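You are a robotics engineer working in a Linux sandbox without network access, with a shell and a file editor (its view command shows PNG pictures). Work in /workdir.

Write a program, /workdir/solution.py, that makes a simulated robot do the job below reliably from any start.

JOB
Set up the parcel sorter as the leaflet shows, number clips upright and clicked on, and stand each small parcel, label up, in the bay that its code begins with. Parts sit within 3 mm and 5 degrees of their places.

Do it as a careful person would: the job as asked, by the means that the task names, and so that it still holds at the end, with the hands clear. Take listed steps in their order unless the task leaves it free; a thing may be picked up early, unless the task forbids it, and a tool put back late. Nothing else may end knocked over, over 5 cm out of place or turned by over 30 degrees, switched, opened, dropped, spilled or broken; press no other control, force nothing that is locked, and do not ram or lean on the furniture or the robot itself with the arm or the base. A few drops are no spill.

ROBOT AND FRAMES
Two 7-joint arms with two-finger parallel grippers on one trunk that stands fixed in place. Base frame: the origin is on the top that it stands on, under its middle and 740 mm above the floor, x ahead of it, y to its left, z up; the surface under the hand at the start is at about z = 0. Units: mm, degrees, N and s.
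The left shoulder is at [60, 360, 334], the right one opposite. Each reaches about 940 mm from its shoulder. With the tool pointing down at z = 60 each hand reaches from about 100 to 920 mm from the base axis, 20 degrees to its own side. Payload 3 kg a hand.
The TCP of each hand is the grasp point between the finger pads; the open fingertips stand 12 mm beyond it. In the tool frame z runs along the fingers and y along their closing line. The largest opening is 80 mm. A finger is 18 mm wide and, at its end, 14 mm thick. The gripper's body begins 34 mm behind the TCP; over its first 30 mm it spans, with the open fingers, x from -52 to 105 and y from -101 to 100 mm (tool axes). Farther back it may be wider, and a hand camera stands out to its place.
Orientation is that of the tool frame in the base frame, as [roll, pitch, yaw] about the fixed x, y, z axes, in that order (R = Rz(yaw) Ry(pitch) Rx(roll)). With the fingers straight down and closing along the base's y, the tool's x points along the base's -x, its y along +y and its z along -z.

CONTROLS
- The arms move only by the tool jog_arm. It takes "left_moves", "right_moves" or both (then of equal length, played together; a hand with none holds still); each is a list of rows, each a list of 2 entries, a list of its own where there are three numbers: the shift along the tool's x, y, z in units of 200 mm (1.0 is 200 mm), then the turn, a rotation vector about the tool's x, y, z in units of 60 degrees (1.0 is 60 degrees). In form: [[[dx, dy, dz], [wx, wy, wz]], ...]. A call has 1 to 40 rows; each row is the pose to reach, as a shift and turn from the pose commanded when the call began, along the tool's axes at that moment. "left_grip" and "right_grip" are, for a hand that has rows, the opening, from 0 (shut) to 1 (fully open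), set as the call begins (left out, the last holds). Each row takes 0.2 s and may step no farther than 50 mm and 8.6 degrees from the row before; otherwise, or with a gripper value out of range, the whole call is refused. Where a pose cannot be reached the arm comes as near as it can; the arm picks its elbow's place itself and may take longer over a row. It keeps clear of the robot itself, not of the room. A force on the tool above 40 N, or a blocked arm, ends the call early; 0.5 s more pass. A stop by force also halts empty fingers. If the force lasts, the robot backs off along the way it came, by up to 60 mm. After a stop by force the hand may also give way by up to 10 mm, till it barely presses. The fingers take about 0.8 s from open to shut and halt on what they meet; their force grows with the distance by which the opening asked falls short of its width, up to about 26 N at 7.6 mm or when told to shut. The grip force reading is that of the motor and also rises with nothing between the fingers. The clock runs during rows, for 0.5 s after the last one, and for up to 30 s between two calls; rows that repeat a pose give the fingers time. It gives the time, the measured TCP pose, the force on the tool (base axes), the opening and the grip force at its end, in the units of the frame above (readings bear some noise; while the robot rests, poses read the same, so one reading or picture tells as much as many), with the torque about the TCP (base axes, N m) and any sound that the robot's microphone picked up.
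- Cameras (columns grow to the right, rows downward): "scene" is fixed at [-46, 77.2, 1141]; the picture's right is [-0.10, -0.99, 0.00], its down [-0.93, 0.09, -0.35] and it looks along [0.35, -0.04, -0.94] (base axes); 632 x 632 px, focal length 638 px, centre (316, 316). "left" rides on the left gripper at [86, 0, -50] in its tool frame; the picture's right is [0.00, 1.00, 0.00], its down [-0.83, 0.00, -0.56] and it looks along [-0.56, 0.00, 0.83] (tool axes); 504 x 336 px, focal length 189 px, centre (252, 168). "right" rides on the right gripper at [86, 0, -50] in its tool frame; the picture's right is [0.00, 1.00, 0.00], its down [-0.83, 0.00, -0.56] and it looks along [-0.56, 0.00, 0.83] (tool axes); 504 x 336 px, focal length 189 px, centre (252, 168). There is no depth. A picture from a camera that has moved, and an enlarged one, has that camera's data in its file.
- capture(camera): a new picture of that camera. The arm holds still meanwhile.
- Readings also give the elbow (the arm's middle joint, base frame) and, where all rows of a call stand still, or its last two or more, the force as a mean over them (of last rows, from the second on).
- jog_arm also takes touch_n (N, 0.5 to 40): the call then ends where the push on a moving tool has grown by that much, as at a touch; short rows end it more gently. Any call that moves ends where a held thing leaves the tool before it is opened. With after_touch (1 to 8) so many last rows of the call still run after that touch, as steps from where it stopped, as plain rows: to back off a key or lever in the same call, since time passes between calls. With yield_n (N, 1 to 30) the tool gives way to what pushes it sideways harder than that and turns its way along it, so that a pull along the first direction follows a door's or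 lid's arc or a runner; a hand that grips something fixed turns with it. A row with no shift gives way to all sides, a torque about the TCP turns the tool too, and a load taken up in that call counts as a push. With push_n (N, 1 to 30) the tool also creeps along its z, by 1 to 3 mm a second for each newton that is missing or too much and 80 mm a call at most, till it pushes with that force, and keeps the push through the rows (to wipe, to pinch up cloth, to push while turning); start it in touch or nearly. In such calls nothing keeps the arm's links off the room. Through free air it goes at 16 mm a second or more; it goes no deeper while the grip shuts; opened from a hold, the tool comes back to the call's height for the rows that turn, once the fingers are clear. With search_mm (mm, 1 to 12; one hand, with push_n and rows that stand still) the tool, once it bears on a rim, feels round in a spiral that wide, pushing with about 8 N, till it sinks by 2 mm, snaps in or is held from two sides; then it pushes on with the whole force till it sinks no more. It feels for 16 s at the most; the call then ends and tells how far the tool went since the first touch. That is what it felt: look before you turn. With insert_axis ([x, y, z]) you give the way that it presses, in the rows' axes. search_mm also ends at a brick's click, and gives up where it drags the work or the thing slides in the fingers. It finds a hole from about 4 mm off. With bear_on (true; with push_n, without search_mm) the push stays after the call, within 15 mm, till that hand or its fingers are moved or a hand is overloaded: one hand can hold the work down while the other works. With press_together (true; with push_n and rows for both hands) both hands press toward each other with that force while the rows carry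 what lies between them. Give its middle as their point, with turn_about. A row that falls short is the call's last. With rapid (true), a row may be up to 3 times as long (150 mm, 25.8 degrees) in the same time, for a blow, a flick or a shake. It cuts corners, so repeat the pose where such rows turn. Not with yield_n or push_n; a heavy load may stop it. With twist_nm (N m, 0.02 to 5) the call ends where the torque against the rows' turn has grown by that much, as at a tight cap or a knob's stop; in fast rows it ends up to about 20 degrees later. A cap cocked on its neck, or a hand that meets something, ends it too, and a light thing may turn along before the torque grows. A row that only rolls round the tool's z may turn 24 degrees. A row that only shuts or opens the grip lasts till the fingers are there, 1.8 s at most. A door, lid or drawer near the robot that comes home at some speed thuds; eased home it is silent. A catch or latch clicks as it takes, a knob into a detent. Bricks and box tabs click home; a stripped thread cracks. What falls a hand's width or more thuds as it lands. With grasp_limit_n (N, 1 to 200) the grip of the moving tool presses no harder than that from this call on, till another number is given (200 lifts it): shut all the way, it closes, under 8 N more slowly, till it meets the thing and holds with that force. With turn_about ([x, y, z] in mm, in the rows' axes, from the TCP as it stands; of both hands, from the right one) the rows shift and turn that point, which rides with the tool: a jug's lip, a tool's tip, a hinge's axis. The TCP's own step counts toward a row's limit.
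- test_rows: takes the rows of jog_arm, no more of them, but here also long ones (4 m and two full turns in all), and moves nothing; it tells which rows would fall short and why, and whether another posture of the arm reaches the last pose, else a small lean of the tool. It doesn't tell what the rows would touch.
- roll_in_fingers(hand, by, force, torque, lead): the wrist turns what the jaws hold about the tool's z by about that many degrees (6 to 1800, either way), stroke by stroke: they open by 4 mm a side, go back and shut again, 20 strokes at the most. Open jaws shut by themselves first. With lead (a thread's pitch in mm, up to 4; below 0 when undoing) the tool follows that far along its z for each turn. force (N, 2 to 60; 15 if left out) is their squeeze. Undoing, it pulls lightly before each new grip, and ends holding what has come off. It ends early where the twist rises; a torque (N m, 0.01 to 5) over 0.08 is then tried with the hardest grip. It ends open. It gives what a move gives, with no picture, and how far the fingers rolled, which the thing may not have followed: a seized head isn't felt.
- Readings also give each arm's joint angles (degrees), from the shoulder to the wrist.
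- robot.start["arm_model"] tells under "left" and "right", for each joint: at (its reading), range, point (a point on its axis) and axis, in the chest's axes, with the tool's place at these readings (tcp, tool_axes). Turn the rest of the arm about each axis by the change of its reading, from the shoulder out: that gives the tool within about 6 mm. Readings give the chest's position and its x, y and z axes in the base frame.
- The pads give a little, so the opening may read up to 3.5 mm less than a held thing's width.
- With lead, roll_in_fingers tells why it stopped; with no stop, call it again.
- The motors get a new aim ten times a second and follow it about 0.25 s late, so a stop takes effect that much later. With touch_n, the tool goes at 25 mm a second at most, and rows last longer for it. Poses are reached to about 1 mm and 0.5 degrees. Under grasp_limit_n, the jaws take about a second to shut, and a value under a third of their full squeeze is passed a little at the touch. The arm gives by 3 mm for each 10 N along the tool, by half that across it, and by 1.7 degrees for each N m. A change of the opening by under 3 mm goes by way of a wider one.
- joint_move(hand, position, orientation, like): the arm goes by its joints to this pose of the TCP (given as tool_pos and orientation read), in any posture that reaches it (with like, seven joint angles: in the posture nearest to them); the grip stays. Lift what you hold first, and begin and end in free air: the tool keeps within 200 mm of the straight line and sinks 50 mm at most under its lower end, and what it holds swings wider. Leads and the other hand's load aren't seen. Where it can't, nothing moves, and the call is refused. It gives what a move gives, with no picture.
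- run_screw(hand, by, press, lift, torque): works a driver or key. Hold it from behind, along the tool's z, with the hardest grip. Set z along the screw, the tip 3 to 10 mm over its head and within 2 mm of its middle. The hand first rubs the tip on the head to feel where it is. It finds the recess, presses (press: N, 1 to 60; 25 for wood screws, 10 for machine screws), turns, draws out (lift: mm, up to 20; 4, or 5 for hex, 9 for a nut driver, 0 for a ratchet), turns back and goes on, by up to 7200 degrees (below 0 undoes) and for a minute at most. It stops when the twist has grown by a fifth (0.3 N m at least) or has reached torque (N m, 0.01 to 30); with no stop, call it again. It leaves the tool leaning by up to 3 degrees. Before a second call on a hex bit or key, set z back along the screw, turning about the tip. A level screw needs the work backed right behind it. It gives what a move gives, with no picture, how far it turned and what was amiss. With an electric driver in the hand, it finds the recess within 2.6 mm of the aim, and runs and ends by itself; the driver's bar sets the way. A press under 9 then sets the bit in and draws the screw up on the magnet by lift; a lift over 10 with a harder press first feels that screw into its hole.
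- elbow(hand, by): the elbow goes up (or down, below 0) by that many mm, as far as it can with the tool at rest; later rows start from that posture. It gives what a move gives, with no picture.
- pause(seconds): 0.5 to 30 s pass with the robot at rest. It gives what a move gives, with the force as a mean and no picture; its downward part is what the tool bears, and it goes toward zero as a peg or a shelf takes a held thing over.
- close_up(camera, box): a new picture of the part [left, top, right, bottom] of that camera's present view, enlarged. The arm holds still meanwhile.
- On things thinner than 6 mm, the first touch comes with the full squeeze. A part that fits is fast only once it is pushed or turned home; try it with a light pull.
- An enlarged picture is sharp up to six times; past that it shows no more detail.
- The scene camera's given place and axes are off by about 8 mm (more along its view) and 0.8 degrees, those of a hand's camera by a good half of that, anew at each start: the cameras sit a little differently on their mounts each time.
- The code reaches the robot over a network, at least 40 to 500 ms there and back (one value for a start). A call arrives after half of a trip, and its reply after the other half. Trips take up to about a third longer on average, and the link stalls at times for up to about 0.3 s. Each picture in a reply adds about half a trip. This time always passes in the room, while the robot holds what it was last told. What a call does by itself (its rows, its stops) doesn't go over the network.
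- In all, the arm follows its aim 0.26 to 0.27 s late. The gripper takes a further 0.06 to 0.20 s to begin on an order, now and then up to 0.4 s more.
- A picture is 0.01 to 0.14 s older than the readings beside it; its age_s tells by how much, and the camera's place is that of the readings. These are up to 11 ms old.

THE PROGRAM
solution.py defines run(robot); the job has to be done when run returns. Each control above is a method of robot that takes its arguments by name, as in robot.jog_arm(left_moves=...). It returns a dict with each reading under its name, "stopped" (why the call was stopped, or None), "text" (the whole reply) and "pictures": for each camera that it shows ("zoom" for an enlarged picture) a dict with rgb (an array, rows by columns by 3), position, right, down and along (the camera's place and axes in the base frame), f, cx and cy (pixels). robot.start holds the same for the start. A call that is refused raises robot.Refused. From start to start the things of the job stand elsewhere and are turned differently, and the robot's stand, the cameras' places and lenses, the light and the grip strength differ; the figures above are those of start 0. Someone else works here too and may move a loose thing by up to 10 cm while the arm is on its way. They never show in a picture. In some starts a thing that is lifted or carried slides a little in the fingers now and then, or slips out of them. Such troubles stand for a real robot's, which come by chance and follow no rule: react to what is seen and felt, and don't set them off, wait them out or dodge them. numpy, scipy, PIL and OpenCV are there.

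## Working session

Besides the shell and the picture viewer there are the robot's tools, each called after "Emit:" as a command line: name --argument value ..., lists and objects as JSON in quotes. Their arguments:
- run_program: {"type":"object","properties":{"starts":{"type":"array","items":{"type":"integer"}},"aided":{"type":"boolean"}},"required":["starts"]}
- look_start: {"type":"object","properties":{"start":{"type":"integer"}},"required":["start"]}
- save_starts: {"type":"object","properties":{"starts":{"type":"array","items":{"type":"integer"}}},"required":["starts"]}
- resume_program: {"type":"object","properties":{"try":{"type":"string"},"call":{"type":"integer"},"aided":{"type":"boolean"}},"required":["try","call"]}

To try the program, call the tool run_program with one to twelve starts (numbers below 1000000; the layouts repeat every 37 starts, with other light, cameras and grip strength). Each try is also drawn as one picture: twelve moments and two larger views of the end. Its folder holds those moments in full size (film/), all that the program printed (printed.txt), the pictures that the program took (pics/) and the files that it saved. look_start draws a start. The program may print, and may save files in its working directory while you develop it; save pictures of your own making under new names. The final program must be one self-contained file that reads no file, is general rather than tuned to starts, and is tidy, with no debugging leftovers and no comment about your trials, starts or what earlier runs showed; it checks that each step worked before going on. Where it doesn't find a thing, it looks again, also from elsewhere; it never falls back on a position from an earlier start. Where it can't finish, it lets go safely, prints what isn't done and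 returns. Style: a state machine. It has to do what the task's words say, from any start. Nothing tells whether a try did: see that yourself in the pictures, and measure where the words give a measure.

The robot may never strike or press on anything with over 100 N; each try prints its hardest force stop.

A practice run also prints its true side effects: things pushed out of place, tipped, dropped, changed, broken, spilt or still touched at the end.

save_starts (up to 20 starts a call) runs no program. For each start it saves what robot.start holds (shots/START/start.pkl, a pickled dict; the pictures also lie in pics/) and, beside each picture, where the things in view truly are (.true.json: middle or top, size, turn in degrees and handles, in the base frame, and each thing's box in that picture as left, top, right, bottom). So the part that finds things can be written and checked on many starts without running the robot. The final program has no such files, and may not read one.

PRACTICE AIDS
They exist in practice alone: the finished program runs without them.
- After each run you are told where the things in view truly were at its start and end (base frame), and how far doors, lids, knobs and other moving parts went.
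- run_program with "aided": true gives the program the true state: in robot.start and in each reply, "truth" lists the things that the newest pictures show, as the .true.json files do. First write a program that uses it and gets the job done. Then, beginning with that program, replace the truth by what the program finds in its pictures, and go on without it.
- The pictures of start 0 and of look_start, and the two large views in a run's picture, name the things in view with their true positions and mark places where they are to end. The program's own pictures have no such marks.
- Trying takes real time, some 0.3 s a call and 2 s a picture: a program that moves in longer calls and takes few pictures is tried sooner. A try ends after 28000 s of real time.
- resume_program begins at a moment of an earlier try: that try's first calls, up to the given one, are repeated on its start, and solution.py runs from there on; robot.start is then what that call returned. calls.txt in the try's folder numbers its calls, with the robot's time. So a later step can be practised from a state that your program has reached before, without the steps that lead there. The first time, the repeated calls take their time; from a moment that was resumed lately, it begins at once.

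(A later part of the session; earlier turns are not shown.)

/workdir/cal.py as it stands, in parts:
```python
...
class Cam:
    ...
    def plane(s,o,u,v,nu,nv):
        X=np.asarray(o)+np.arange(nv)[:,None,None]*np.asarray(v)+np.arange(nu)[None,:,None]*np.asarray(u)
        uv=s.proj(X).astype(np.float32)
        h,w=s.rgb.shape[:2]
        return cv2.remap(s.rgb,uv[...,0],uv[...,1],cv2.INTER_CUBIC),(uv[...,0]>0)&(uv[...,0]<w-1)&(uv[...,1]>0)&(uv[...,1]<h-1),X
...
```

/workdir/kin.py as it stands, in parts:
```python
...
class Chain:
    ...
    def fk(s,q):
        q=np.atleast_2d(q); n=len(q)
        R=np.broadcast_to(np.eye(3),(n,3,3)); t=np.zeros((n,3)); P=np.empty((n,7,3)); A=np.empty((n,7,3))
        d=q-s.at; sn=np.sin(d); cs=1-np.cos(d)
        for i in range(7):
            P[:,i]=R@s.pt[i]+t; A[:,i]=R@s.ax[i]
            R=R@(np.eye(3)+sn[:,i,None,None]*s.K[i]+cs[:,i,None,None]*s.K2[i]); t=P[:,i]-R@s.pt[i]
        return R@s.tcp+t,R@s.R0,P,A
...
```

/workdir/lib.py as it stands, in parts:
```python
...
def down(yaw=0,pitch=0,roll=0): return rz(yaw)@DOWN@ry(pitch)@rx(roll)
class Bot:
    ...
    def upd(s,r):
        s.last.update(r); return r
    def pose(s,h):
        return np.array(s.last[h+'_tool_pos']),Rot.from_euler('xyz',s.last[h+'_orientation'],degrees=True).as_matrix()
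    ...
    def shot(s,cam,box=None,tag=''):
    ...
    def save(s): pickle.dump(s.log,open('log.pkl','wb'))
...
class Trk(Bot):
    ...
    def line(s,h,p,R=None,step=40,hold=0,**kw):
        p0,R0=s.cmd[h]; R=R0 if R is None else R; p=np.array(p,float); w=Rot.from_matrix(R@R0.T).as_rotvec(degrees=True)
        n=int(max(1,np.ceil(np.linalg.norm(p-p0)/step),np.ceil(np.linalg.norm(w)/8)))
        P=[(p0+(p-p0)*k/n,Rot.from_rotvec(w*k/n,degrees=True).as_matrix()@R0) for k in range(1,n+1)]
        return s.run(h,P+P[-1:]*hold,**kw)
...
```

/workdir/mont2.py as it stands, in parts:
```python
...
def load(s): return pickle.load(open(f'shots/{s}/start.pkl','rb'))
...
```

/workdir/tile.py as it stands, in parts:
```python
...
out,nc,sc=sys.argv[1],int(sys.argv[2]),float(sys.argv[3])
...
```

```bash
cd /workdir; for s in 4 41; do echo == $s; sed -n '/OFFSET \[1.2, 0\]/,$p' runs/008_start$s/printed.txt | cut -c1-260 | grep -v "^left_\|^right_\|^chest" ; done; cat tile.py; python3 -c "
import json
d=json.load(open('shots/0/pics/000_scene.true.json'))
print(json.dumps(d)[:3000])"; ls shots/0 shots/0/pics
```

```text
== 4
OFFSET [1.2, 0]
run left 2 [389.25  84.    72.  ] at [388.7  85.2  72.5] [-0.   0.1 -0. ] F [0.3, -0.1, -0.3] None M [0.0, -0.02, -0.02] w 27.2 {} t 25.6 real 1.7
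    truth {'name': 'number clip', 'centre': [388.0, 85.0, 65.0], 'size': [28.0, 17.0, 20.0], 'yaw': -90.0, 'tilt': 0, 'foot_top_z': [55.0, 75.0]}
run left 9 [389.25  84.    55.  ] at [388.8  83.4  68. ] [-0.1  0.1  0. ] F [-2.1, -0.9, -2.3] None M [0.01, 0.01, -0.01] w 27.2 {'touch_n': 4} t 27.2 real 2.6
      stopped in row 4 (left hand): the force on the tool changed by as much as was asked; the commanded pose now lies on the row's line, as far along as the tool got {'stopped in row 4 (left hand)': "the force on the tool changed by as much as was asked; the 
    truth {'name': 'number clip', 'centre': [388.0, 83.0, 61.0], 'size': [28.0, 17.0, 20.0], 'yaw': -90.0, 'tilt': 0, 'foot_top_z': [51.0, 71.0]}
run left 3 [388.8  83.4  68. ] at [388.8  83.5  68.1] [-0.2  0.  -0. ] F [-0.8, -2.5, 0.2] [-0.65, -3.06, -0.37] M [-0.05, -0.01, 0.02] w 27.2 {} t 28.5 real 2.0
OFFSET [0, 1.2]
run left 2 [388.05  85.2   72.  ] at [388.2  86.9  72.7] [-0.   0.1 -0. ] F [-0.6, -0.7, -0.4] None M [0.02, 0.02, 0.03] w 27.2 {} t 29.6 real 3.0
    truth {'name': 'number clip', 'centre': [388.0, 87.0, 65.0], 'size': [28.0, 17.0, 20.0], 'yaw': -90.0, 'tilt': 0, 'foot_top_z': [55.0, 75.0]}
run left 9 [388.05  85.2   55.  ] at [387.8  86.1  69.4] [-0.1  0.1  0. ] F [-0.4, 0.0, 1.1] None M [-0.01, 0.02, -0.01] w 27.2 {'touch_n': 4} t 31.1 real 2.5
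      stopped in row 4 (left hand): the force on the tool changed by as much as was asked; the commanded pose now lies on the row's line, as far along as the tool got {'stopped in row 4 (left hand)': "the force on the tool changed by as much as was asked; the 
    truth {'name': 'number clip', 'centre': [387.0, 86.0, 62.0], 'size': [28.0, 17.0, 20.0], 'yaw': -90.0, 'tilt': 0, 'foot_top_z': [52.0, 72.0]}
run left 3 [387.8  86.1  69.4] at [387.9  85.3  69.3] [-0.1  0.1  0. ] F [-0.8, 0.0, 1.2] [-0.17, -0.02, 0.1] M [0.02, -0.01, 0.01] w 27.2 {} t 32.5 real 2.0
OFFSET [0, 0]
run left 2 [388.05  84.    72.  ] at [388.2  82.6  71.9] [-0.   0.1 -0. ] F [0.5, 0.7, -0.4] None M [0.01, 0.01, 0.0] w 27.2 {} t 33.6 real 2.0
    truth {'name': 'number clip', 'centre': [388.0, 83.0, 65.0], 'size': [28.0, 17.0, 20.0], 'yaw': -90.0, 'tilt': 0, 'foot_top_z': [55.0, 75.0]}
run left 9 [388.05  84.    55.  ] at [389.4  83.   68.6] [-0.1  0.1  0. ] F [-0.8, -0.2, 1.9] None M [-0.02, 0.04, -0.01] w 27.2 {'touch_n': 4} t 35.2 real 2.5
      stopped in row 4 (left hand): the force on the tool changed by as much as was asked; the commanded pose now lies on the row's line, as far along as the tool got {'stopped in row 4 (left hand)': "the force on the tool changed by as much as was asked; the 
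    truth {'name': 'number clip', 'centre': [389.0, 83.0, 61.0], 'size': [28.0, 17.0, 20.0], 'yaw': -90.0, 'tilt': 0, 'foot_top_z': [51.0, 71.0]}
run left 3 [389.4  83.   68.6] at [389.3  83.1  68.5] [-0.1  0.1  0. ] F [-0.5, -1.4, 0.4] [-1.08, 0.0, 1.12] M [0.0, 0.0, -0.03] w 27.2 {} t 36.6 real 2.4
t: 36.6
left joints allow a turn about the tool's z of: [290.0, -120.0]
run left 12 [389.4  83.   56.6] at [388.5  83.   59.7] [-0.1  0.2 -0.1] F [-5.9, 0.1, 12.1] None M [0.0, 0.14, 0.02] w 27.2 {'touch_n': 25} t 39.7 real 4.2
      None {'heard': 'snap'}
    truth {'name': 'number clip', 'centre': [388.0, 83.0, 52.0], 'size': [28.0, 17.0, 20.0], 'yaw': -90.0, 'tilt': 0, 'foot_top_z': [42.0, 62.0]}
t: 39.7
left joints allow a turn about the tool's z of: [300.0, -130.0]
heard: snap
shot left [189, 200, 315, 284] real 0.9 (336, 504, 3)
run left 3 [389.4  83.   58.6] at [388.5  83.   59.7] [-0.1  0.1 -0.1] F [-4.1, -4.7, 7.6] [-4.13, -4.27, 8.26] M [0.04, 0.14, 0.02] w 27.2 {} t 41.4 real 2.3
run left 6 [389.4  83.   64.6] at [388.4  83.   59.7] [-0.1  0.1 -0.1] F [0.3, -3.4, 0.3] None M [0.01, 0.04, 0.0] w 27.2 {'touch_n': 4} t 42.6 real 2.5
      stopped in row 3 (left hand): the force on the tool changed by as much as was asked; the commanded pose now lies on the row's line, as far along as the tool got {'stopped in row 3 (left hand)': "the force on the tool changed by as much as was asked; the 
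    truth {'name': 'number clip', 'centre': [388.0, 83.0, 52.0], 'size': [28.0, 17.0, 20.0], 'yaw': -90.0, 'tilt': 0, 'foot_top_z': [42.0, 62.0]}
run left 3 [388.4  83.   59.7] at [388.4  83.   59.7] [-0.1  0.1 -0.1] F [0.2, -3.9, -0.1] [0.72, -3.21, -0.41] M [0.01, 0.02, 0.02] w 27.2 {} t 44.0 real 1.7
run left 1 [388.4  83.   59.7] at [389.4  85.4  59.6] [-0.1  0.1 -0.1] F [0.0, 0.0, -0.2] [0.26, -1.48, 0.06] M [0.02, -0.01, 0.0] w 38.1 {} t 45.1 real 1.4
run left 2 [388.05  84.   110.  ] at [387.4  85.7 108.5] [-0.1  0.1 -0.1] F [0.5, 0.1, 0.0] None M [0.01, 0.01, 0.0] w 38.1 {} t 46.3 real 1.0
    truth {'name': 'number clip', 'centre': [388.0, 83.0, 52.0], 'size': [28.0, 17.0, 20.0], 'yaw': -90.0, 'tilt': 0, 'foot_top_z': [42.0, 62.0]}
shot left [189, 126, 315, 210] real 1.0 (336, 504, 3)
== 41
OFFSET [1.2, 0]
run left 2 [389.25  84.    72.  ] at [389.2  84.3  72. ] [ 0.2 -0.1 -0.2] F [-0.7, 0.2, -0.2] None M [0.03, 0.0, 0.03] w 27.4 {} t 24.2 real 1.8
    truth {'name': 'number clip', 'centre': [388.0, 84.0, 66.0], 'size': [28.0, 17.0, 20.0], 'yaw': -91.0, 'tilt': 0, 'foot_top_z': [56.0, 76.0]}
run left 9 [389.25  84.    55.  ] at [389.2  83.5  66.9] [ 0.1 -0.1 -0.2] F [0.7, -3.0, -0.7] None M [-0.06, -0.04, -0.04] w 27.4 {'touch_n': 4} t 25.8 real 3.3
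      stopped in row 5 (left hand): the force on the tool changed by as much as was asked; the commanded pose now lies on the row's line, as far along as the tool got {'stopped in row 5 (left hand)': "the force on the tool changed by as much as was asked; the 
    truth {'name': 'number clip', 'centre': [388.0, 84.0, 61.0], 'size': [28.0, 17.0, 20.0], 'yaw': -91.0, 'tilt': 0, 'foot_top_z': [51.0, 71.0]}
run left 3 [389.2  83.5  66.9] at [389.3  83.5  67. ] [ 0.1 -0.1 -0.2] F [-0.1, -1.9, -0.7] [-0.16, -2.83, -0.28] M [-0.06, 0.0, 0.01] w 27.4 {} t 27.1 real 1.9
OFFSET [0, 1.2]
run left 2 [388.05  85.2   72.  ] at [388.1  86.2  71.7] [ 0.2 -0.1 -0.2] F [0.1, -0.2, 0.3] None M [0.02, -0.01, 0.0] w 27.4 {} t 28.1 real 2.0
    truth {'name': 'number clip', 'centre': [387.0, 86.0, 66.0], 'size': [28.0, 17.0, 20.0], 'yaw': -91.0, 'tilt': 0, 'foot_top_z': [55.0, 76.0]}
run left 9 [388.05  85.2   55.  ] at [388.4  85.9  68.3] [ 0.2 -0.1 -0.2] F [-0.1, 0.7, 0.6] None M [-0.02, 0.0, -0.01] w 27.4 {'touch_n': 4} t 29.6 real 2.7
      stopped in row 4 (left hand): the force on the tool changed by as much as was asked; the commanded pose now lies on the row's line, as far along as the tool got {'stopped in row 4 (left hand)': "the force on the tool changed by as much as was asked; the 
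    truth {'name': 'number clip', 'centre': [387.0, 86.0, 62.0], 'size': [28.0, 17.0, 20.0], 'yaw': -91.0, 'tilt': 0, 'foot_top_z': [52.0, 72.0]}
run left 3 [388.4  85.9  68.3] at [388.4  86.   68.3] [ 0.2 -0.1 -0.2] F [0.2, 0.5, -0.3] [0.54, -0.03, 0.38] M [-0.03, 0.0, 0.0] w 27.4 {} t 30.8 real 2.5
OFFSET [0, 0]
run left 2 [388.05  84.    72.  ] at [387.9  84.   72. ] [ 0.2 -0.1 -0.2] F [0.0, 0.4, -0.8] None M [0.01, 0.04, -0.02] w 27.4 {} t 31.9 real 1.9
    truth {'name': 'number clip', 'centre': [387.0, 84.0, 66.0], 'size': [28.0, 17.0, 20.0], 'yaw': -91.0, 'tilt': 0, 'foot_top_z': [56.0, 76.0]}
run left 9 [388.05  84.    55.  ] at [388.3  83.7  67.6] [ 0.2 -0.1 -0.2] F [0.6, -0.3, 0.4] None M [-0.07, -0.03, 0.0] w 27.4 {'touch_n': 4} t 33.5 real 2.5
      stopped in row 5 (left hand): the force on the tool changed by as much as was asked; the commanded pose now lies on the row's line, as far along as the tool got {'stopped in row 5 (left hand)': "the force on the tool changed by as much as was asked; the 
    truth {'name': 'number clip', 'centre': [387.0, 84.0, 61.0], 'size': [28.0, 17.0, 20.0], 'yaw': -91.0, 'tilt': 0, 'foot_top_z': [51.0, 71.0]}
run left 3 [388.3  83.7  67.6] at [387.9  84.4  68. ] [ 0.2 -0.1 -0.2] F [0.7, -0.5, 1.6] [1.31, -0.96, 1.02] M [-0.04, 0.0, -0.01] w 27.4 {} t 34.8 real 1.9
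t: 34.8
left joints allow a turn about the tool's z of: [290.0, -120.0]
run left 12 [388.3  83.7  55.6] at [389.4  83.   58.5] [ 0.2 -0.2 -0.1] F [5.4, -2.6, 7.0] None M [0.05, 0.07, 0.06] w 27.6 {'touch_n': 25} t 37.8 real 5.1
      None {'heard': 'snap'}
    truth {'name': 'number clip', 'centre': [388.0, 83.0, 52.0], 'size': [28.0, 17.0, 20.0], 'yaw': -91.0, 'tilt': 0, 'foot_top_z': [42.0, 62.0]}
t: 37.8
left joints allow a turn about the tool's z of: [300.0, -120.0]
heard: snap
shot left [189, 200, 315, 284] real 0.9 (336, 504, 3)
run left 3 [388.3  83.7  57.6] at [389.4  83.1  58.5] [ 0.3 -0.2 -0.2] F [6.6, -3.4, 2.6] [6.67, -3.46, 0.96] M [0.07, 0.0, -0.1] w 27.7 {} t 39.2 real 2.3
run left 6 [388.3  83.7  63.6] at [389.4  83.   58.5] [ 0.3 -0.2 -0.3] F [4.1, -1.3, -0.1] None M [0.08, -0.06, -0.06] w 27.7 {'touch_n': 4} t 40.4 real 1.8
      stopped in row 3 (left hand): the force on the tool changed by as much as was asked; the commanded pose now lies on the row's line, as far along as the tool got {'stopped in row 3 (left hand)': "the force on the tool changed by as much as was asked; the 
    truth {'name': 'number clip', 'centre': [388.0, 83.0, 52.0], 'size': [28.0, 17.0, 20.0], 'yaw': -91.0, 'tilt': 0, 'foot_top_z': [42.0, 62.0]}
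run left 3 [389.4  83.   58.5] at [389.4  83.   58.5] [ 0.3 -0.2 -0.3] F [4.8, -1.4, -1.0] [5.09, -0.91, -0.57] M [0.09, -0.08, -0.11] w 27.7 {} t 41.6 real 2.6
run left 1 [389.4  83.   58.5] at [389.4  83.   58.5] [ 0.3 -0.2 -0.3] F [-0.1, 0.1, -0.2] [0.39, 0.0, -0.15] M [-0.01, 0.04, 0.01] w 38.6 {} t 43.6 real 2.2
run left 2 [388.05  84.   110.  ] at [386.   84.6 109.4] [-0.2 -0.2  0.2] F [0.7, 0.6, 0.5] None M [0.0, 0.06, -0.01] w 38.6 {} t 44.6 real 1.1
    truth {'name': 'number clip', 'centre': [388.0, 83.0, 52.0], 'size': [28.0, 17.0, 20.0], 'yaw': -91.0, 'tilt': 0, 'foot_top_z': [42.0, 62.0]}
shot left [189, 126, 315, 210] real 1.0 (336, 504, 3)
import sys,cv2,numpy as np
# usage: tile.py out ncols scale files...
out,nc,sc=sys.argv[1],int(sys.argv[2]),float(sys.argv[3])
ims=[cv2.imread(f) for f in sys.argv[4:]]
ims=[cv2.resize(i,None,fx=sc,fy=sc,interpolation=cv2.INTER_AREA if sc<1 else cv2.INTER_CUBIC) for i in ims]
H=max(i.shape[0] for i in ims);W=max(i.shape[1] for i in ims)
nr=(len(ims)+nc-1)//nc
m=np.zeros((nr*H,nc*W,3),np.uint8)
for k,(i,f) in enumerate(zip(ims,sys.argv[4:])):
    i=i.copy();cv2.putText(i,f.split('/')[-1][:-4],(3,14),0,0.45,(0,255,255),1)
    m[k//nc*H:k//nc*H+i.shape[0],k%nc*W:k%nc*W+i.shape[1]]=i
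cv2.imwrite(out,m)
{"time_s": 0.0, "things": [{"name": "short divider", "centre": [296.0, 402.0, 22.0], "size": [148.0, 5.0, 36.0], "yaw": 0.0, "tilt": 0, "foot_top_z": [4.0, 40.0], "box": [114, 331, 123, 416]}, {"name": "short divider", "centre": [296.0, 364.0, 22.0], "size": [148.0, 5.0, 36.0], "yaw": 0.0, "tilt": 0, "foot_top_z": [4.0, 40.0], "box": [136, 329, 144, 414]}, {"name": "short divider", "centre": [296.0, 326.0, 22.0], "size": [148.0, 5.0, 36.0], "yaw": 0.0, "tilt": 0, "foot_top_z": [4.0, 40.0], "box": [157, 327, 165, 412]}, {"name": "short divider", "centre": [296.0, 288.0, 22.0], "size": [148.0, 5.0, 36.0], "yaw": 0.0, "tilt": 0, "foot_top_z": [4.0, 40.0], "box": [179, 325, 187, 410]}, {"name": "long divider", "centre": [466.0, 55.0, 22.0], "size": [344.0, 5.0, 36.0], "yaw": -90.0, "tilt": 0, "foot_top_z": [4.0, 40.0], "box": [212, 257, 395, 283]}, {"name": "small parcel", "centre": [451.0, -278.0, 31.0], "size": [89.0, 53.0, 62.0], "yaw": -73.0, "tilt": 0, "foot_top_z": [0.0, 62.0], "box": [449, 233, 511, 286]}, {"name": "small parcel", "centre": [568.0, -368.0, 36.0], "size": [83.0, 49.0, 72.0], "yaw": 31.0, "tilt": 0, "foot_top_z": [0.0, 72.0], "box": [487, 171, 544, 231]}, {"name": "small parcel", "centre": [278.0, -234.0, 28.0], "size": [91.0, 48.0, 55.0], "yaw": 27.0, "tilt": 0, "foot_top_z": [0.0, 55.0], "box": [445, 317, 501, 381]}, {"name": "small parcel", "centre": [314.0, -402.0, 34.0], "size": [85.0, 54.0, 68.0], "yaw": 133.0, "tilt": 0, "foot_top_z": [0.0, 68.0], "box": [530, 290, 594, 352]}, {"name": "small parcel", "centre": [145.0, -34.0, 29.0], "size": [81.0, 51.0, 58.0], "yaw": -136.0, "tilt": 0, "foot_top_z": [0.0, 58.0], "box": [344, 404, 401, 462]}, {"name": "small parcel", "centre": [192.0, -350.0, 38.0], "size": [88.0, 50.0, 76.0], "yaw":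 88.0, "tilt": 0, "foot_top_z": [0.0, 76.0], "box": [515, 367, 585, 409]}, {"name": "number clip", "centre": [411.0, 386.0, 10.0], "size": [28.0, 17.0, 20.0], "yaw": -155.0, "tilt": 0, "foot_top_z": [0.0, 20.0], "box": [122, 305, 138, 324]}, {"name": "number clip", "centre": [427.0, 192.0, 10.0], "size": [28.0, 17.0, 20.0], "yaw": 115.0, "tilt": 0, "foot_top_z": [0.0, 20.0], "box": [225, 289, 242, 306]}, {"name": "number clip", "centre": [420.0, 270.0, 10.0], "size": [28.0, 17.0, 20.0], "yaw": 99.0, "tilt": 0, "foot_top_z": [0.0, 20.0], "box": [184, 297, 201, 312]}, {"name": "number clip", "centre": [538.0, 347.0, 10.0], "size": [28.0, 17.0, 20.0], "yaw": 138.0, "tilt": 0, "foot_top_z": [0.0, 20.0], "box": [142, 243, 159, 261]}, {"name": "number clip", "centre": [179.0, 218.0, 10.0], "size": [28.0, 17.0, 20.0], "yaw": 99.0, "tilt": 0, "foot_top_z": [0.0, 20.0], "box": [216, 422, 235, 437]}]}
shots/0:
pics
start.pkl

shots/0/pics:
000_left.json
000_left.png
000_left.true.json
000_right.json
000_right.png
000_right.true.json
000_scene.json
000_scene.png
000_scene.true.json
```

View /workdir/start0/pics/000_scene.png

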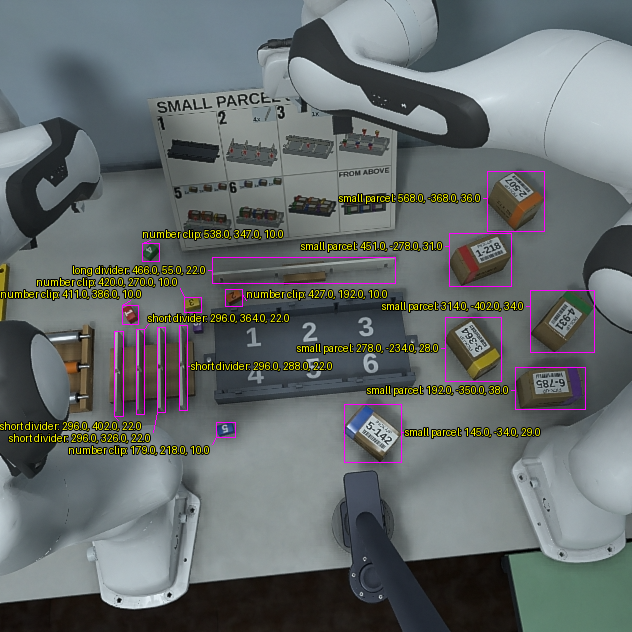

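```bash
cd /workdir; cat > lay.py <<'E'
import json,glob,numpy as np
def layout(s):
    T=[]
    for c in('scene','left','right'):
        for t in json.load(open(f'shots/{s}/pics/000_{c}.true.json'))['things']:
            if not any(u['name']==t['name'] and u['centre']==t['centre'] for u in T): T.append(t)
    return T
if __name__=='__main__':
  for s in range(37):
    T=layout(s); out=[]
    y0=[t for t in T if t['name']=='long divider']
    for t in T:
        if t['name'] in('small parcel','number clip'):
            c=np.array(t['centre'][:2]); dl=np.hypot(*(c-[60,360])); dr=np.hypot(*(c-[60,-360]))
            d=min(dl,dr); b=[60,360] if dl<dr else [60,-360]
            az=np.degrees(np.arctan2(*(c-b)[::-1])); rel=abs((t['yaw']-az+90)%180-90)
            if d<260 or d>760 or np.hypot(*c)<170: out.append('%s(%d,%d) d%d/%d rel%d'%(t['name'][0].upper().replace('S','P').replace('N','C'),*c,d,max(dl,dr),rel))
    print(s,y0[0]['centre'][:2] if y0 else None,sum(t['name']=='small parcel' for t in T),sum(t['name']=='number clip' for t in T),[ (t['name'],t['centre'],t['yaw']) for t in T if 'leaf' in t['name']][:1],' '.join(out))
E
python3 lay.py; python3 tile.py v/a.png 3 0.8 shots/5/pics/000_scene.png shots/21/pics/000_scene.png shots/3/pics/000_scene.png shots/16/pics/000_scene.png shots/33/pics/000_scene.png shots/10/pics/000_scene.png
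```

```text
0 [466.0, 55.0] 6 5 [] P(278,-234) d251/632 rel3 P(314,-402) d257/803 rel37 P(145,-34) d336/403 rel31 P(192,-350) d132/722 rel83 C(179,218) d185/590 rel30
1 [466.0, 105.0] 6 5 [] P(315,-340) d255/745 rel83 P(127,39) d327/404 rel88 P(246,-187) d254/577 rel27
2 [466.0, -45.0] 6 5 [] P(73,-157) d203/517 rel80 P(115,-50) d314/413 rel51 P(275,-346) d215/738 rel55
3 [466.0, 155.0] 4 5 [('sorter leaflet', [617.0, 115.0, 133.0], -84.0)] P(175,-220) d181/591 rel12
4 [466.0, 55.0] 6 5 [] P(311,-320) d254/724 rel17 P(175,-206) d192/577 rel35 C(128,64) d303/429 rel16
5 [466.0, -345.0] 4 6 [('sorter leaflet', [607.0, -368.0, 133.0], -95.0)] 
6 [466.0, 55.0] 6 5 [] P(221,-458) d188/833 rel74 P(212,-238) d194/617 rel89 P(144,23) d347/392 rel65 P(56,-172) d188/532 rel29 C(100,166) d198/527 rel23
7 [466.0, 55.0] 6 5 [] P(190,-271) d157/644 rel85 P(303,-346) d243/746 rel36 C(187,264) d159/636 rel50
8 [466.0, 105.0] 6 5 [] P(151,-146) d232/514 rel56 P(266,-239) d238/633 rel70 P(203,-338) d144/712 rel70 C(99,197) d167/558 rel42
9 [466.0, 155.0] 6 5 [] P(128,76) d292/441 rel27 P(181,-264) d154/635 rel75 C(141,245) d140/610 rel88
10 [466.0, 55.0] 6 5 [] P(148,-183) d197/550 rel83 P(305,-328) d247/730 rel51
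11 [466.0, 55.0] 6 5 [] P(254,-286) d207/674 rel49 P(215,-432) d170/807 rel79 C(112,106) d259/468 rel46
12 [466.0, 105.0] 5 6 [] P(107,-131) d233/493 rel62 P(207,-268) d173/644 rel22 C(87,201) d161/561 rel75
13 [466.0, -145.0] 6 4 [('sorter leaflet', [610.0, -102.0, 133.0], -89.0)] P(156,-564) d225/928 rel18 P(245,-419) d194/800 rel79
14 [466.0, 105.0] 6 5 [] P(210,-389) d152/763 rel45 P(143,29) d341/397 rel75 P(97,-235) d130/596 rel79 C(76,156) d204/516 rel11
15 [466.0, -45.0] 5 6 [] P(230,-303) d179/684 rel43 P(140,-155) d220/521 rel18
16 [466.0, 5.0] 6 5 [] P(137,-199) d178/564 rel43 P(216,-375) d156/751 rel64
17 [466.0, 155.0] 6 5 [] P(110,133) d232/495 rel8 P(204,-269) d170/645 rel19 P(94,-159) d203/520 rel5 C(182,265) d154/636 rel68
18 [466.0, -245.0] 6 5 [] P(196,-471) d175/842 rel5 C(77,62) d298/422 rel88
19 [466.0, 55.0] 6 5 [] P(107,-155) d210/517 rel82 P(190,-278) d153/651 rel44 C(123,97) d270/461 rel31
20 [466.0, -245.0] 6 5 [] P(189,-499) d189/868 rel40
21 [466.0, -445.0] 6 5 [] P(60,-619) d259/979 rel76
22 [416.0, -195.0] 5 6 [] P(169,-485) d165/852 rel10
23 [466.0, 55.0] 6 5 [] P(147,-20) d350/389 rel88 P(222,-157) d259/541 rel86 P(196,-290) d152/664 rel84
24 [466.0, -45.0] 5 6 [] P(212,-289) d167/666 rel66 P(92,-196) d167/556 rel60 P(226,-449) d188/825 rel48
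25 [466.0, -345.0] 6 5 [] P(109,-538) d184/899 rel2 C(162,-183) d204/552 rel46
26 [416.0, 55.0] 5 6 [] P(225,-207) d225/590 rel29 P(101,71) d291/432 rel81 P(306,-350) d246/751 rel57
27 [466.0, -45.0] 6 5 [] P(52,-172) d188/532 rel62 P(209,-426) d162/799 rel3
28 [466.0, -145.0] 6 5 [] P(249,-399) d192/782 rel28 P(110,-476) d126/837 rel89 C(148,-70) d303/438 rel73
29 [466.0, 55.0] 6 5 [] P(240,-257) d207/642 rel81 C(114,204) d165/566 rel40
30 [416.0, 55.0] 6 5 [] P(5,-234) d137/596 rel69 P(32,-133) d228/493 rel79 P(232,-380) d173/759 rel60 C(135,170) d204/535 rel9
31 [466.0, -45.0] 6 5 [] P(271,-443) d226/830 rel67 P(127,-179) d193/543 rel50 P(304,-329) d245/730 rel33 C(137,129) d243/495 rel85 C(131,262) d121/626 rel89
32 [466.0, -345.0] 6 5 [] P(124,-514) d166/876 rel62 C(136,-235) d146/599 rel77
33 [466.0, -445.0] 6 5 [] P(101,-556) d200/916 rel51
34 [466.0, 155.0] 6 5 [] P(112,60) d304/423 rel70 P(71,-188) d172/548 rel84
35 [466.0, -445.0] 6 5 [] P(45,-611) d251/971 rel53 C(167,-504) d179/870 rel58
36 [466.0, 155.0] 6 5 [] P(275,-302) d222/696 rel51 P(204,-187) d225/565 rel59
```

View /workdir/v/a.png

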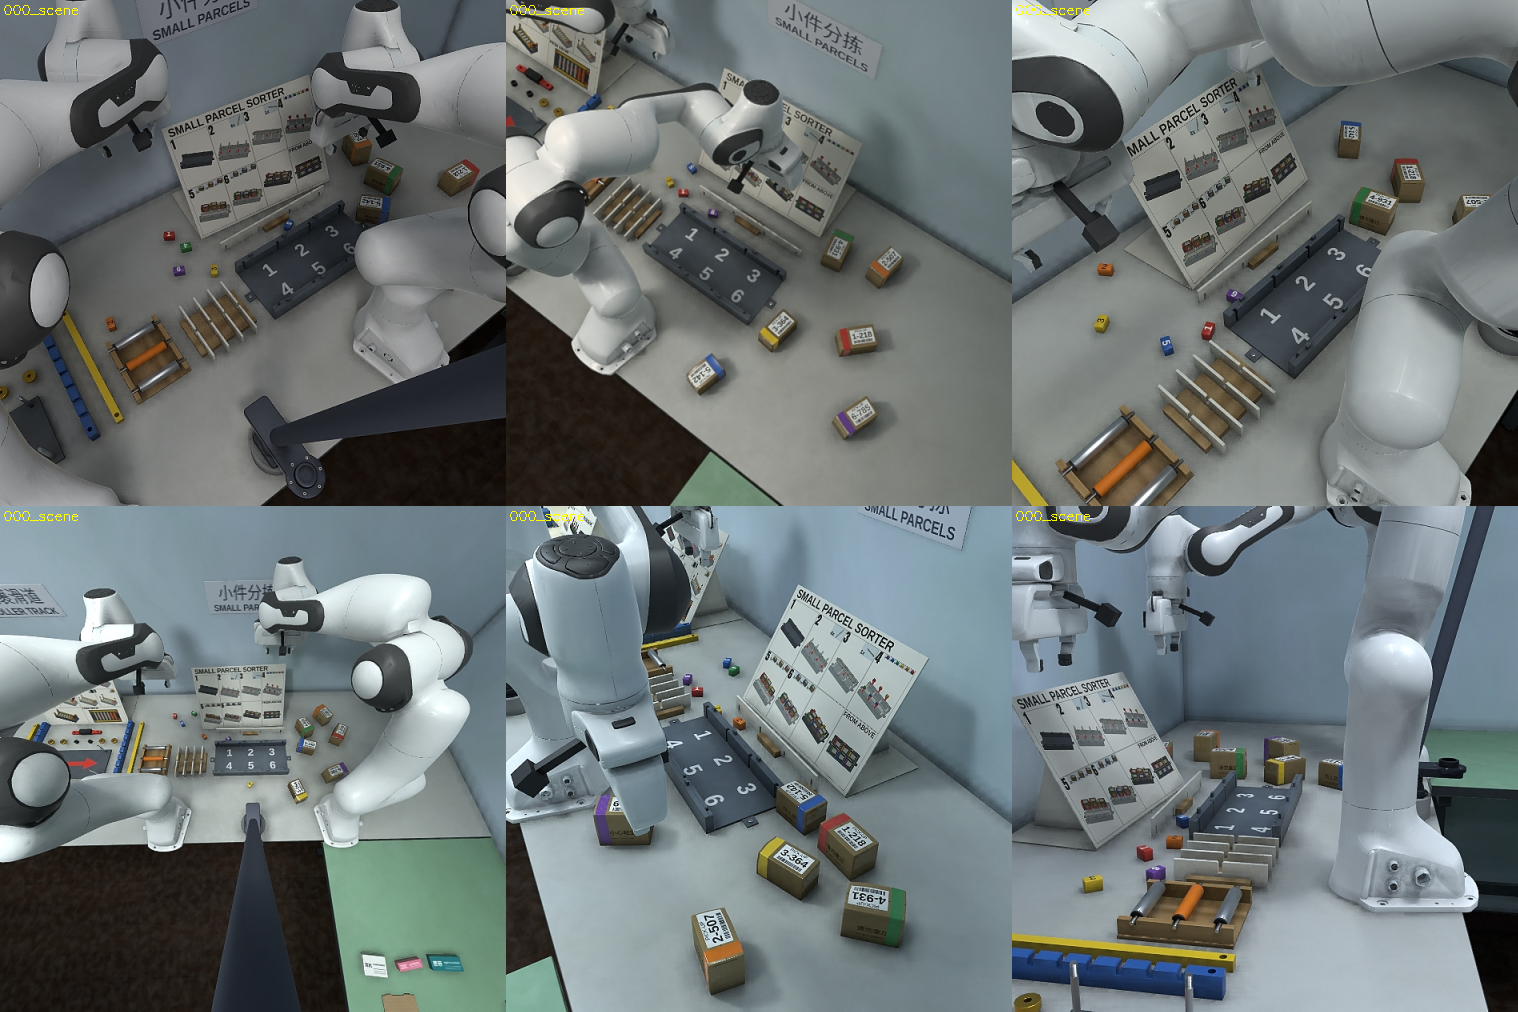

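```bash
cd /workdir; python3 -c "
import pickle,numpy as np
from kin import *
np.set_printoptions(precision=2,suppress=True,linewidth=160)
for st in (0,5):
  s=pickle.load(open(f'shots/{st}/start.pkl','rb'))
  print([k for k in s])
  for h in('left','right'):
    m=s['arm_model'][h]; print(h,m['range'],m['at'])
    c=Chain(m,np.array(s['chest position']))
    x,R,P,A=c.fk(np.zeros(7)); print(np.hstack([P[0],A[0]]),x,R[0].round(3).tolist())
" | head -50
```

```text
['stopped', 'text', 't', 'left_tool_pos', 'left_orientation', 'left_ft_force', 'left_moment', 'left_width', 'left_grip_force', 'left_joint angles', 'left_elbow', 'right_tool_pos', 'right_orientation', 'right_ft_force', 'right_moment', 'right_width', 'right_grip_force', 'right_joint angles', 'right_elbow', 'chest position', 'chest axes', 'pictures', 'arm_model']
left [[-164.0, 164.0], [-99.0, 99.0], [-164.0, 164.0], [6.0, 174.0], [-164.0, 164.0], [-33.0, 179.0], [-209.0, 119.0]] [-11.38, -11.03, 0.12, 142.92, 0.03, 48.11, -11.26]
[[  59.9   360.    334.1     0.      0.     -1.  ]
 [  59.9   360.    334.1     0.      1.      0.  ]
 [  59.88  360.03  650.14    0.      0.     -1.  ]
 [ 142.37  360.03  650.16   -0.      1.      0.  ]
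 [  59.87  359.96 1034.19    0.      0.     -1.  ]
 [  59.87  359.96 1034.19   -0.      1.      0.  ]
 [ -28.15  360.03 1141.19    0.      0.     -1.  ]] [[ -28.15  360.03 1241.19]] [[1.0, -0.0, -0.0], [0.0, 1.0, -0.0], [0.0, 0.0, 1.0]]
right [[-164.0, 164.0], [-99.0, 99.0], [-164.0, 164.0], [6.0, 174.0], [-164.0, 164.0], [-33.0, 179.0], [-209.0, 119.0]] [29.11, 13.0, 5.76, 97.89, -1.39, 69.17, 35.2]
[[  59.9  -360.    334.1     0.      0.      1.  ]
 [  59.9  -360.    334.1    -0.      1.      0.  ]
 [  59.9  -359.99  650.1     0.     -0.      1.  ]
 [ 142.41 -360.05  650.17   -0.      1.      0.  ]
 [  60.   -360.08 1034.2     0.     -0.      1.  ]
 [  60.   -360.08 1034.2    -0.      1.      0.  ]
 [ -28.02 -360.08 1141.22    0.     -0.      1.  ]] [[ -28.   -360.08 1241.22]] [[1.0, -0.0, 0.0], [0.0, 1.0, -0.0], [-0.0, 0.0, 1.0]]
['stopped', 'text', 't', 'left_tool_pos', 'left_orientation', 'left_ft_force', 'left_moment', 'left_width', 'left_grip_force', 'left_joint angles', 'left_elbow', 'right_tool_pos', 'right_orientation', 'right_ft_force', 'right_moment', 'right_width', 'right_grip_force', 'right_joint angles', 'right_elbow', 'chest position', 'chest axes', 'pictures', 'arm_model']
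left [[-164.0, 164.0], [-99.0, 99.0], [-164.0, 164.0], [6.0, 174.0], [-164.0, 164.0], [-33.0, 179.0], [-209.0, 119.0]] [34.98, 18.68, 4.27, 89.37, -1.44, 72.0, 39.49]
[[  59.9   359.9   333.9     0.      0.     -1.  ]
 [  59.9   359.9   333.9     0.      1.      0.  ]
 [  59.85  359.91  649.93    0.     -0.     -1.  ]
 [ 142.41  359.96  649.9     0.      1.      0.  ]
 [  59.9   359.91 1033.91   -0.      0.     -1.  ]
 [  59.9   359.91 1033.91    0.      1.      0.  ]
 [ -28.1   359.85 1140.92   -0.      0.     -1.  ]] [[ -28.1   359.94 1240.92]] [[1.0, 0.0, 0.0], [-0.0, 1.0, -0.0], [-0.0, 0.0, 1.0]]
right [[-164.0, 164.0], [-99.0, 99.0], [-164.0, 164.0], [6.0, 174.0], [-164.0, 164.0], [-33.0, 179.0], [-209.0, 119.0]] [-21.9, -42.05, 4.37, 159.94, 3.31, 62.07, -20.23]
[[  59.9  -360.1   333.9     0.      0.      1.  ]
 [  59.9  -360.1   333.9     0.      1.      0.  ]
 [  59.9  -360.06  649.97   -0.     -0.      1.  ]
 [ 142.4  -360.11  649.97   -0.      1.     -0.  ]
 [  59.86 -360.05 1034.01    0.      0.      1.  ]
 [  59.86 -360.05 1034.01   -0.      1.     -0.  ]
 [ -28.07 -360.09 1141.1     0.      0.      1.  ]] [[ -28.07 -360.09 1241.1 ]] [[1.0, -0.0, 0.0], [0.0, 1.0, 0.0], [-0.0, -0.0, 1.0]]
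```

```bash
cd /workdir; cat > t.py <<'E'
from cal import *
from lay import layout
import sys
ims=[]
for st in (16,10,36,21,33,9):
    s=pickle.load(open(f'shots/{st}/start.pkl','rb')); T=layout(st); y0=[t for t in T if t['name']=='long divider'][0]['centre'][1]
    c=Cam(s['pictures']['scene']); k=3
    im,ok,X=c.plane([1000,y0+900,0],[0,-k,0],[-k,0,0],750,420); im=im.copy(); im[~ok]=0
    im=np.clip(im*1.4,0,255).astype(np.uint8)
    for x in range(-200,1001,200): cv2.line(im,(0,(1000-x)//k),(12,(1000-x)//k),(255,0,0)); cv2.putText(im,str(x),(14,(1000-x)//k+4),0,.35,(255,255,0))
    for y in range(-1200,901,200): cv2.line(im,((900-y)//k,0),((900-y)//k,420),(255,0,0)) if y<-500 else 0; cv2.putText(im,str(y),((900-y)//k,22),0,.35,(255,255,0))
    cv2.putText(im,'%d y0=%d'%(st,y0),(300,410),0,.5,(255,255,0))
    ims.append(im)
cv2.imwrite('v/a.png',np.vstack([np.hstack(ims[i:i+2]) for i in(0,2,4)])[...,::-1])
E
python3 t.py
```

```text
(no output)
```

View /workdir/v/a.png

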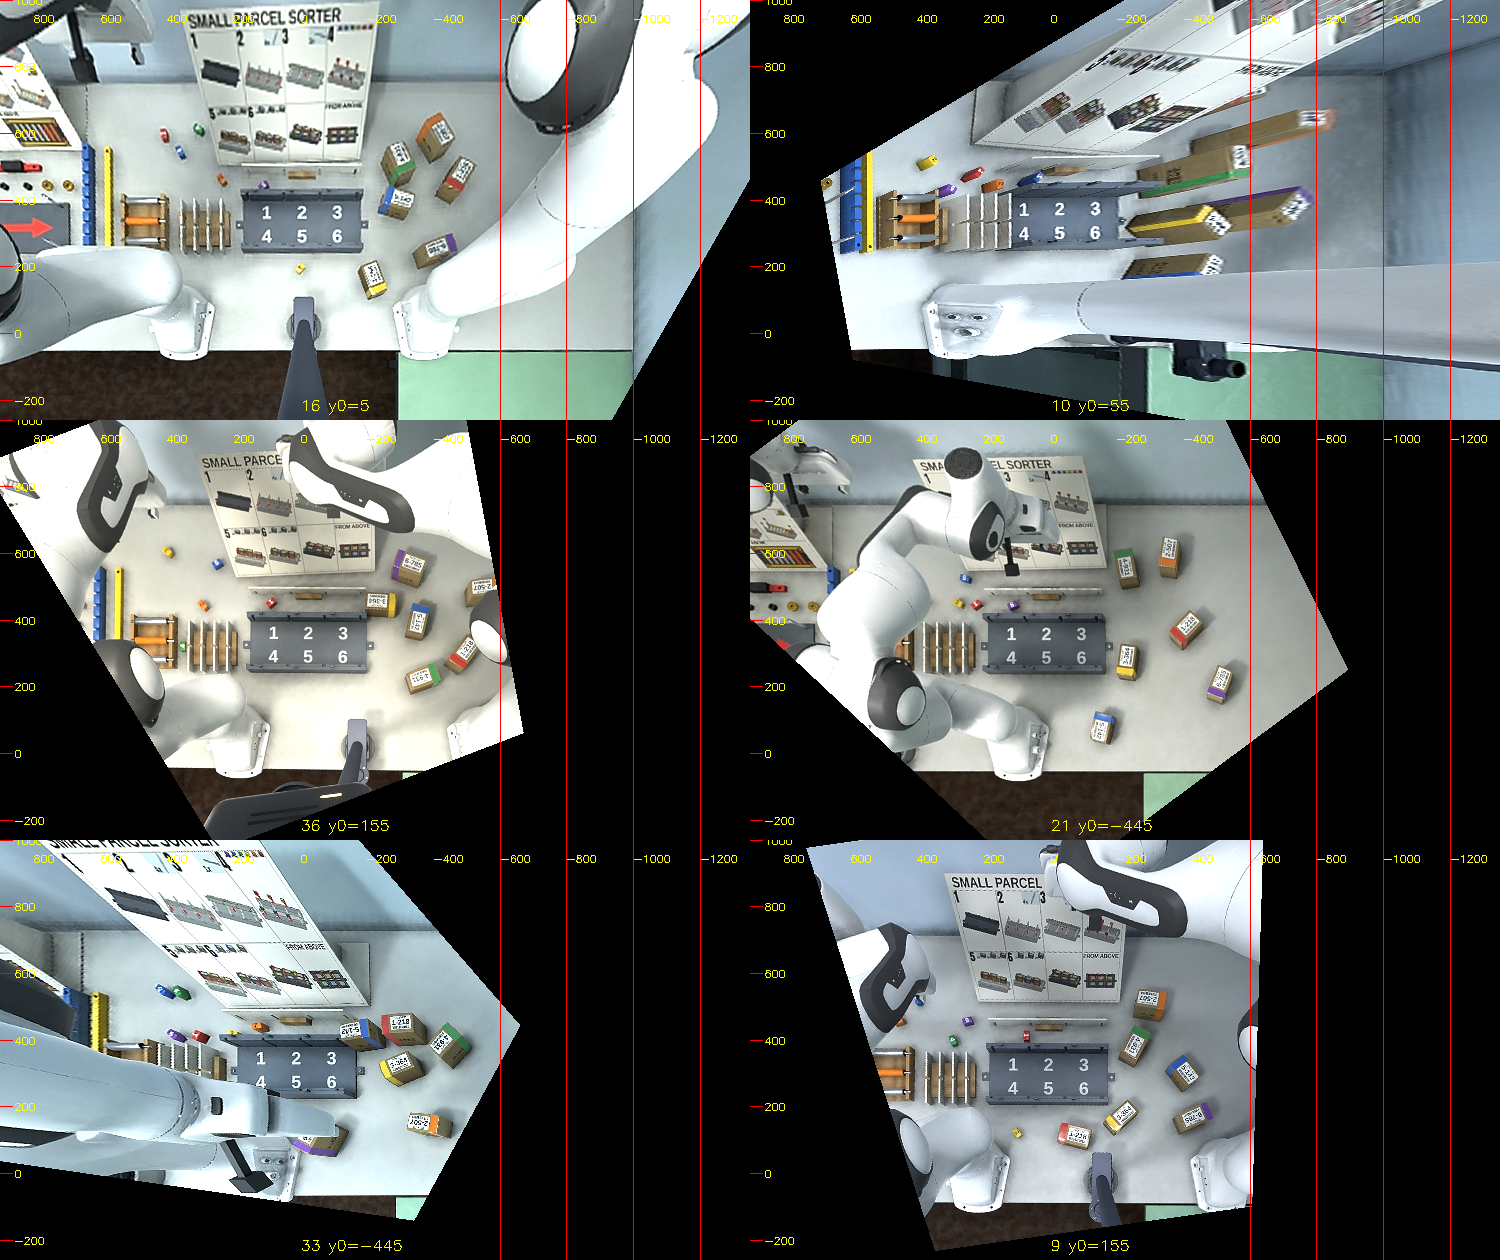

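```bash
cd /workdir; cat > arm.py <<'E'
import numpy as np
from scipy.spatial.transform import Rotation as Rot
def turn(axis,deg):
    a=np.radians(np.asarray(deg,float)); i,j=(axis+1)%3,(axis+2)%3
    R=np.zeros(a.shape+(3,3)); R[...,axis,axis]=1
    R[...,i,i]=R[...,j,j]=np.cos(a); R[...,j,i]=np.sin(a); R[...,i,j]=-np.sin(a)
    return R
class Arm:
    UP,OFF,FORE,SIDE,TOOL=316.,82.5,384.,88.,207.
    def __init__(s,model,chest):
        s.S=np.array(model['point'][0])+chest; s.sign=np.array([np.sign(model['axis'][0][2]),1]*4)[:7]
        s.lim=np.array(model['range'],float)
    def fk(s,q):
        q=np.asarray(q,float)*s.sign
        R1=turn(2,q[...,0]); R3=R1@turn(1,q[...,1])@turn(2,q[...,2]); R4=R3@turn(1,q[...,3]); R5=R4@turn(2,q[...,4]); R6=R5@turn(1,q[...,5]); R=R6@turn(2,q[...,6])
        E=s.S+R3@[s.OFF,0,s.UP]; W=E+R4@[-s.OFF,0,s.FORE]
        return W+R6@[-s.SIDE,0,s.TOOL],R,dict(R1=R1,R3=R3,R4=R4,R5=R5,R6=R6,E=E,W=W)
    def ik(s,p,R,q7):
        """all postures (4, ..., 7) for the last joint's angles q7; NaN where there is none"""
        R6=R@turn(2,-q7*s.sign[6]); d=np.einsum('...ji,...j->...i',R6,p-s.S)-[-s.SIDE,0,s.TOOL]
        a,b=np.hypot(s.UP,s.OFF),np.hypot(s.FORE,s.OFF)
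        with np.errstate(invalid='ignore'):
            q4=np.arccos(((d**2).sum(-1)-a*a-b*b)/(2*a*b))+np.arctan2(s.OFF,s.UP)+np.arctan2(s.OFF,s.FORE)
            vx=s.OFF*np.cos(q4)-s.UP*np.sin(q4)-s.OFF; vz=s.OFF*np.sin(q4)+s.UP*np.cos(q4)+s.FORE
            spread=np.arccos(vz/np.hypot(d[...,0],d[...,2]))
        out=[]
        for k in(1,-1):
            q6=np.arctan2(-d[...,0],d[...,2])+k*spread
            q5=np.arctan2(d[...,1],-(d[...,0]*np.cos(q6)+d[...,2]*np.sin(q6)))
            Q4,Q5,Q6=np.degrees([q4,q5,q6])
            R3=R6@turn(1,-Q6)@turn(2,-Q5)@turn(1,-Q4)
            for m in(1,-1):
                q1=np.arctan2(m*R3[...,1,2],m*R3[...,0,2]); q2=m*np.arccos(np.clip(R3[...,2,2],-1,1)); q3=np.arctan2(m*R3[...,2,1],-m*R3[...,2,0])
                out.append(np.stack([*np.degrees([q1,q2,q3]),Q4,Q5,Q6,q7*s.sign[6]+0*Q4],-1)*s.sign)
        return np.array(out)
    def margin(s,q): return np.nan_to_num(np.minimum(q-s.lim[:,0],s.lim[:,1]-q).min(-1),nan=-99)
if __name__=='__main__':
    import pickle
    from lib import down
    st=pickle.load(open('shots/0/start.pkl','rb'))
    for h in('left','right'):
        A=Arm(st['arm_model'][h],np.array(st['chest position'])); p,R,_=A.fk(st[h+'_joint angles']); print(p,st[h+'_tool_pos'])
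        print(A.ik(p,R,np.array(st[h+'_joint angles'][6])),st[h+'_joint angles'])
    for r in(130,170,210,250):
      for z in (16,120):
        q=A.ik(np.array([60+r,-360,z]),down(0),np.arange(-205,120,15.)).reshape(-1,7); q=q[A.margin(q)>2]
        print(r,z); print(q[np.abs(q[:,2])<90].round(0)[:12])
E
python3 arm.py
```

```text
[500.78 448.14 257.99] [500.6, 448.0, 258.1]
[[ -11.34  151.2   179.96  142.9   180.    171.7   -11.3 ]
 [ 168.66 -151.2    -0.04  142.9   180.    171.7   -11.3 ]
 [ 168.6    11.   -179.9   142.9     0.     48.1   -11.3 ]
 [ -11.4   -11.      0.1   142.9     0.     48.1   -11.3 ]] [-11.4, -11.0, 0.1, 142.9, 0.0, 48.1, -11.3]
[577.83  -6.13 357.03] [578.1, -6.2, 356.8]
[[  33.63  120.87  179.36   97.9  -178.6   157.05   35.2 ]
 [-146.37 -120.87   -0.64   97.9  -178.6   157.05   35.2 ]
 [  29.1    13.      5.8    97.9    -1.4    69.2    35.2 ]
 [-150.9   -13.   -174.2    97.9    -1.4    69.2    35.2 ]] [29.1, 13.0, 5.8, 97.9, -1.4, 69.2, 35.2]
130 16
[[  23.   17.   -8.  170.  160.    7. -145.]
 [  36.   17.  -14.  171.  152.    9. -130.]]
130 120
[]
170 16
[[  14.   18.   -2.  164.  157.    2. -145.]
 [  23.   18.   -6.  165.  147.    3. -130.]
 [  37.   18.  -14.  168.  138.    6. -115.]
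 [  56.   19.  -28.  170.  129.   11. -100.]
 [ -64.   20.   34.  171. -127.   14.   95.]
 [ -43.   18.   18.  169. -135.    8.  110.]]
170 120
[[  60.  -12.  -49.  168.  155.  -22. -145.]
 [  71.  -17.  -56.  170.  144.  -24. -130.]]
210 16
[[  -4.   20.   -3.  156. -162.   -4. -205.]
 [   6.   20.    4.  157.  155.   -3. -145.]
 [  11.   19.    3.  159.  144.   -2. -130.]
 [  19.   19.   -1.  162.  133.    0. -115.]
 [  34.   18.  -12.  165.  123.    4. -100.]
 [  63.   21.  -35.  168.  114.   13.  -85.]
 [  97.   37.  -58.  171.  111.   33.  -70.]
 [ -75.   25.   45.  169. -112.   18.   80.]
 [ -42.   18.   18.  166. -119.    7.   95.]
 [ -23.   18.    3.  163. -129.    1.  110.]]
210 120
[[ -84.   -8.   77.  160. -161.  -23. -205.]
 [  86.  -11.  -77.  161.  153.  -24. -145.]
 [  90.  -17.  -76.  163.  141.  -27. -130.]]
250 16
[[   1.   23.   -7.  149. -160.   -8. -205.]
 [  -1.   23.    9.  150.  152.   -8. -145.]
 [  -1.   22.   12.  153.  141.   -7. -130.]
 [   1.   21.   14.  155.  129.   -6. -115.]
 [   6.   20.   11.  158.  117.   -4. -100.]
 [  26.   19.   -5.  162.  106.    2.  -85.]
 [  83.   33.  -54.  166.  102.   27.  -70.]
 [ 115.   75.  -64.  169.  113.   71.  -55.]
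 [-121.   87.   61.  170. -118.   83.   50.]
 [ -97.   46.   62.  167. -105.   41.   65.]
 [ -42.   19.   20.  163. -103.    7.   80.]
 [ -10.   19.   -8.  160. -113.   -3.   95.]]
250 120
[[  62.    9.  -69.  153. -159.  -25. -205.]
 [ -69.   13.   78.  154.  151.  -26. -145.]
 [ -75.   19.   87.  156.  138.  -30. -130.]]
```

```bash
cd /workdir; cat > solution.py <<'E'
import sys,os; sys.path.insert(0,'/workdir')
from lib import *
from arm import *
def run(robot):
    b=Trk(robot); h='right'; st=robot.start
    A=Arm(st['arm_model'][h],np.array(st['chest position']))
    def jm(p,R,q):
        t=time.time()
        try: r=b.upd(robot.joint_move(hand=h,position=list(map(float,p)),orientation=Rot.from_matrix(R).as_euler('xyz',degrees=True).tolist(),like=q.tolist()))
        except robot.Refused as e: print('REFUSED',p,q.round(),e); return False
        x,X=b.pose(h); b.cmd[h]=(np.array(p,float),R)
        print('JM',p,'want',q.round(),'got',r[h+'_joint angles'],'err',x-p,Rot.from_matrix(X@R.T).as_rotvec(degrees=True),'t',r['t'],'real %.1f'%(time.time()-t),r['stopped'],'|',r['text'].split('t: ')[0])
        return True
    def pick(p,R,f):
        q=A.ik(p,R,np.arange(-205,120,2.)).reshape(-1,7); q=q[(A.margin(q)>5)&(np.abs(q[:,2])<100)]
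        return q[np.argmin(f(q))] if len(q) else None
    nominal=lambda q:np.abs(q[:,2])+np.abs(q[:,4])
    def line(p):
        p0,R0=b.cmd[h]; n=int(np.ceil(np.linalg.norm(p-p0)/25))
        t=robot.test_rows(**{h+'_moves':[[(R0.T@(p-p0)*k/n/200).tolist(),[0,0,0]] for k in range(1,n+1)]}); print('  TEST',{k:v for k,v in t.items() if k!='pictures'})
        r=b.line(h,p,step=25); print('     q',r[h+'_joint angles'],r['text'].split('t: ')[0])
    for p,yaw in(([450,-360,300],0),([450,-360,300],90),([100,-700,300],-90)):
        p=np.array(p,float); jm(p,down(yaw),pick(p,down(yaw),nominal))
    for r,yaw in((210,-90),(170,-90),(130,-90),(130,90),(170,0),(170,-45)):
        print('R',r,yaw)
        p=np.array([60,-360-r,100.]); R=down(yaw); q=pick(p,R,lambda q:-A.margin(q))
        if q is None: print('none'); continue
        if jm(p,R,q):
            line(p-[0,0,80]); b.shot('scene'); line(p+[0,0,40]); line(p)
    b.save()
E
```

```text
(no output)
```

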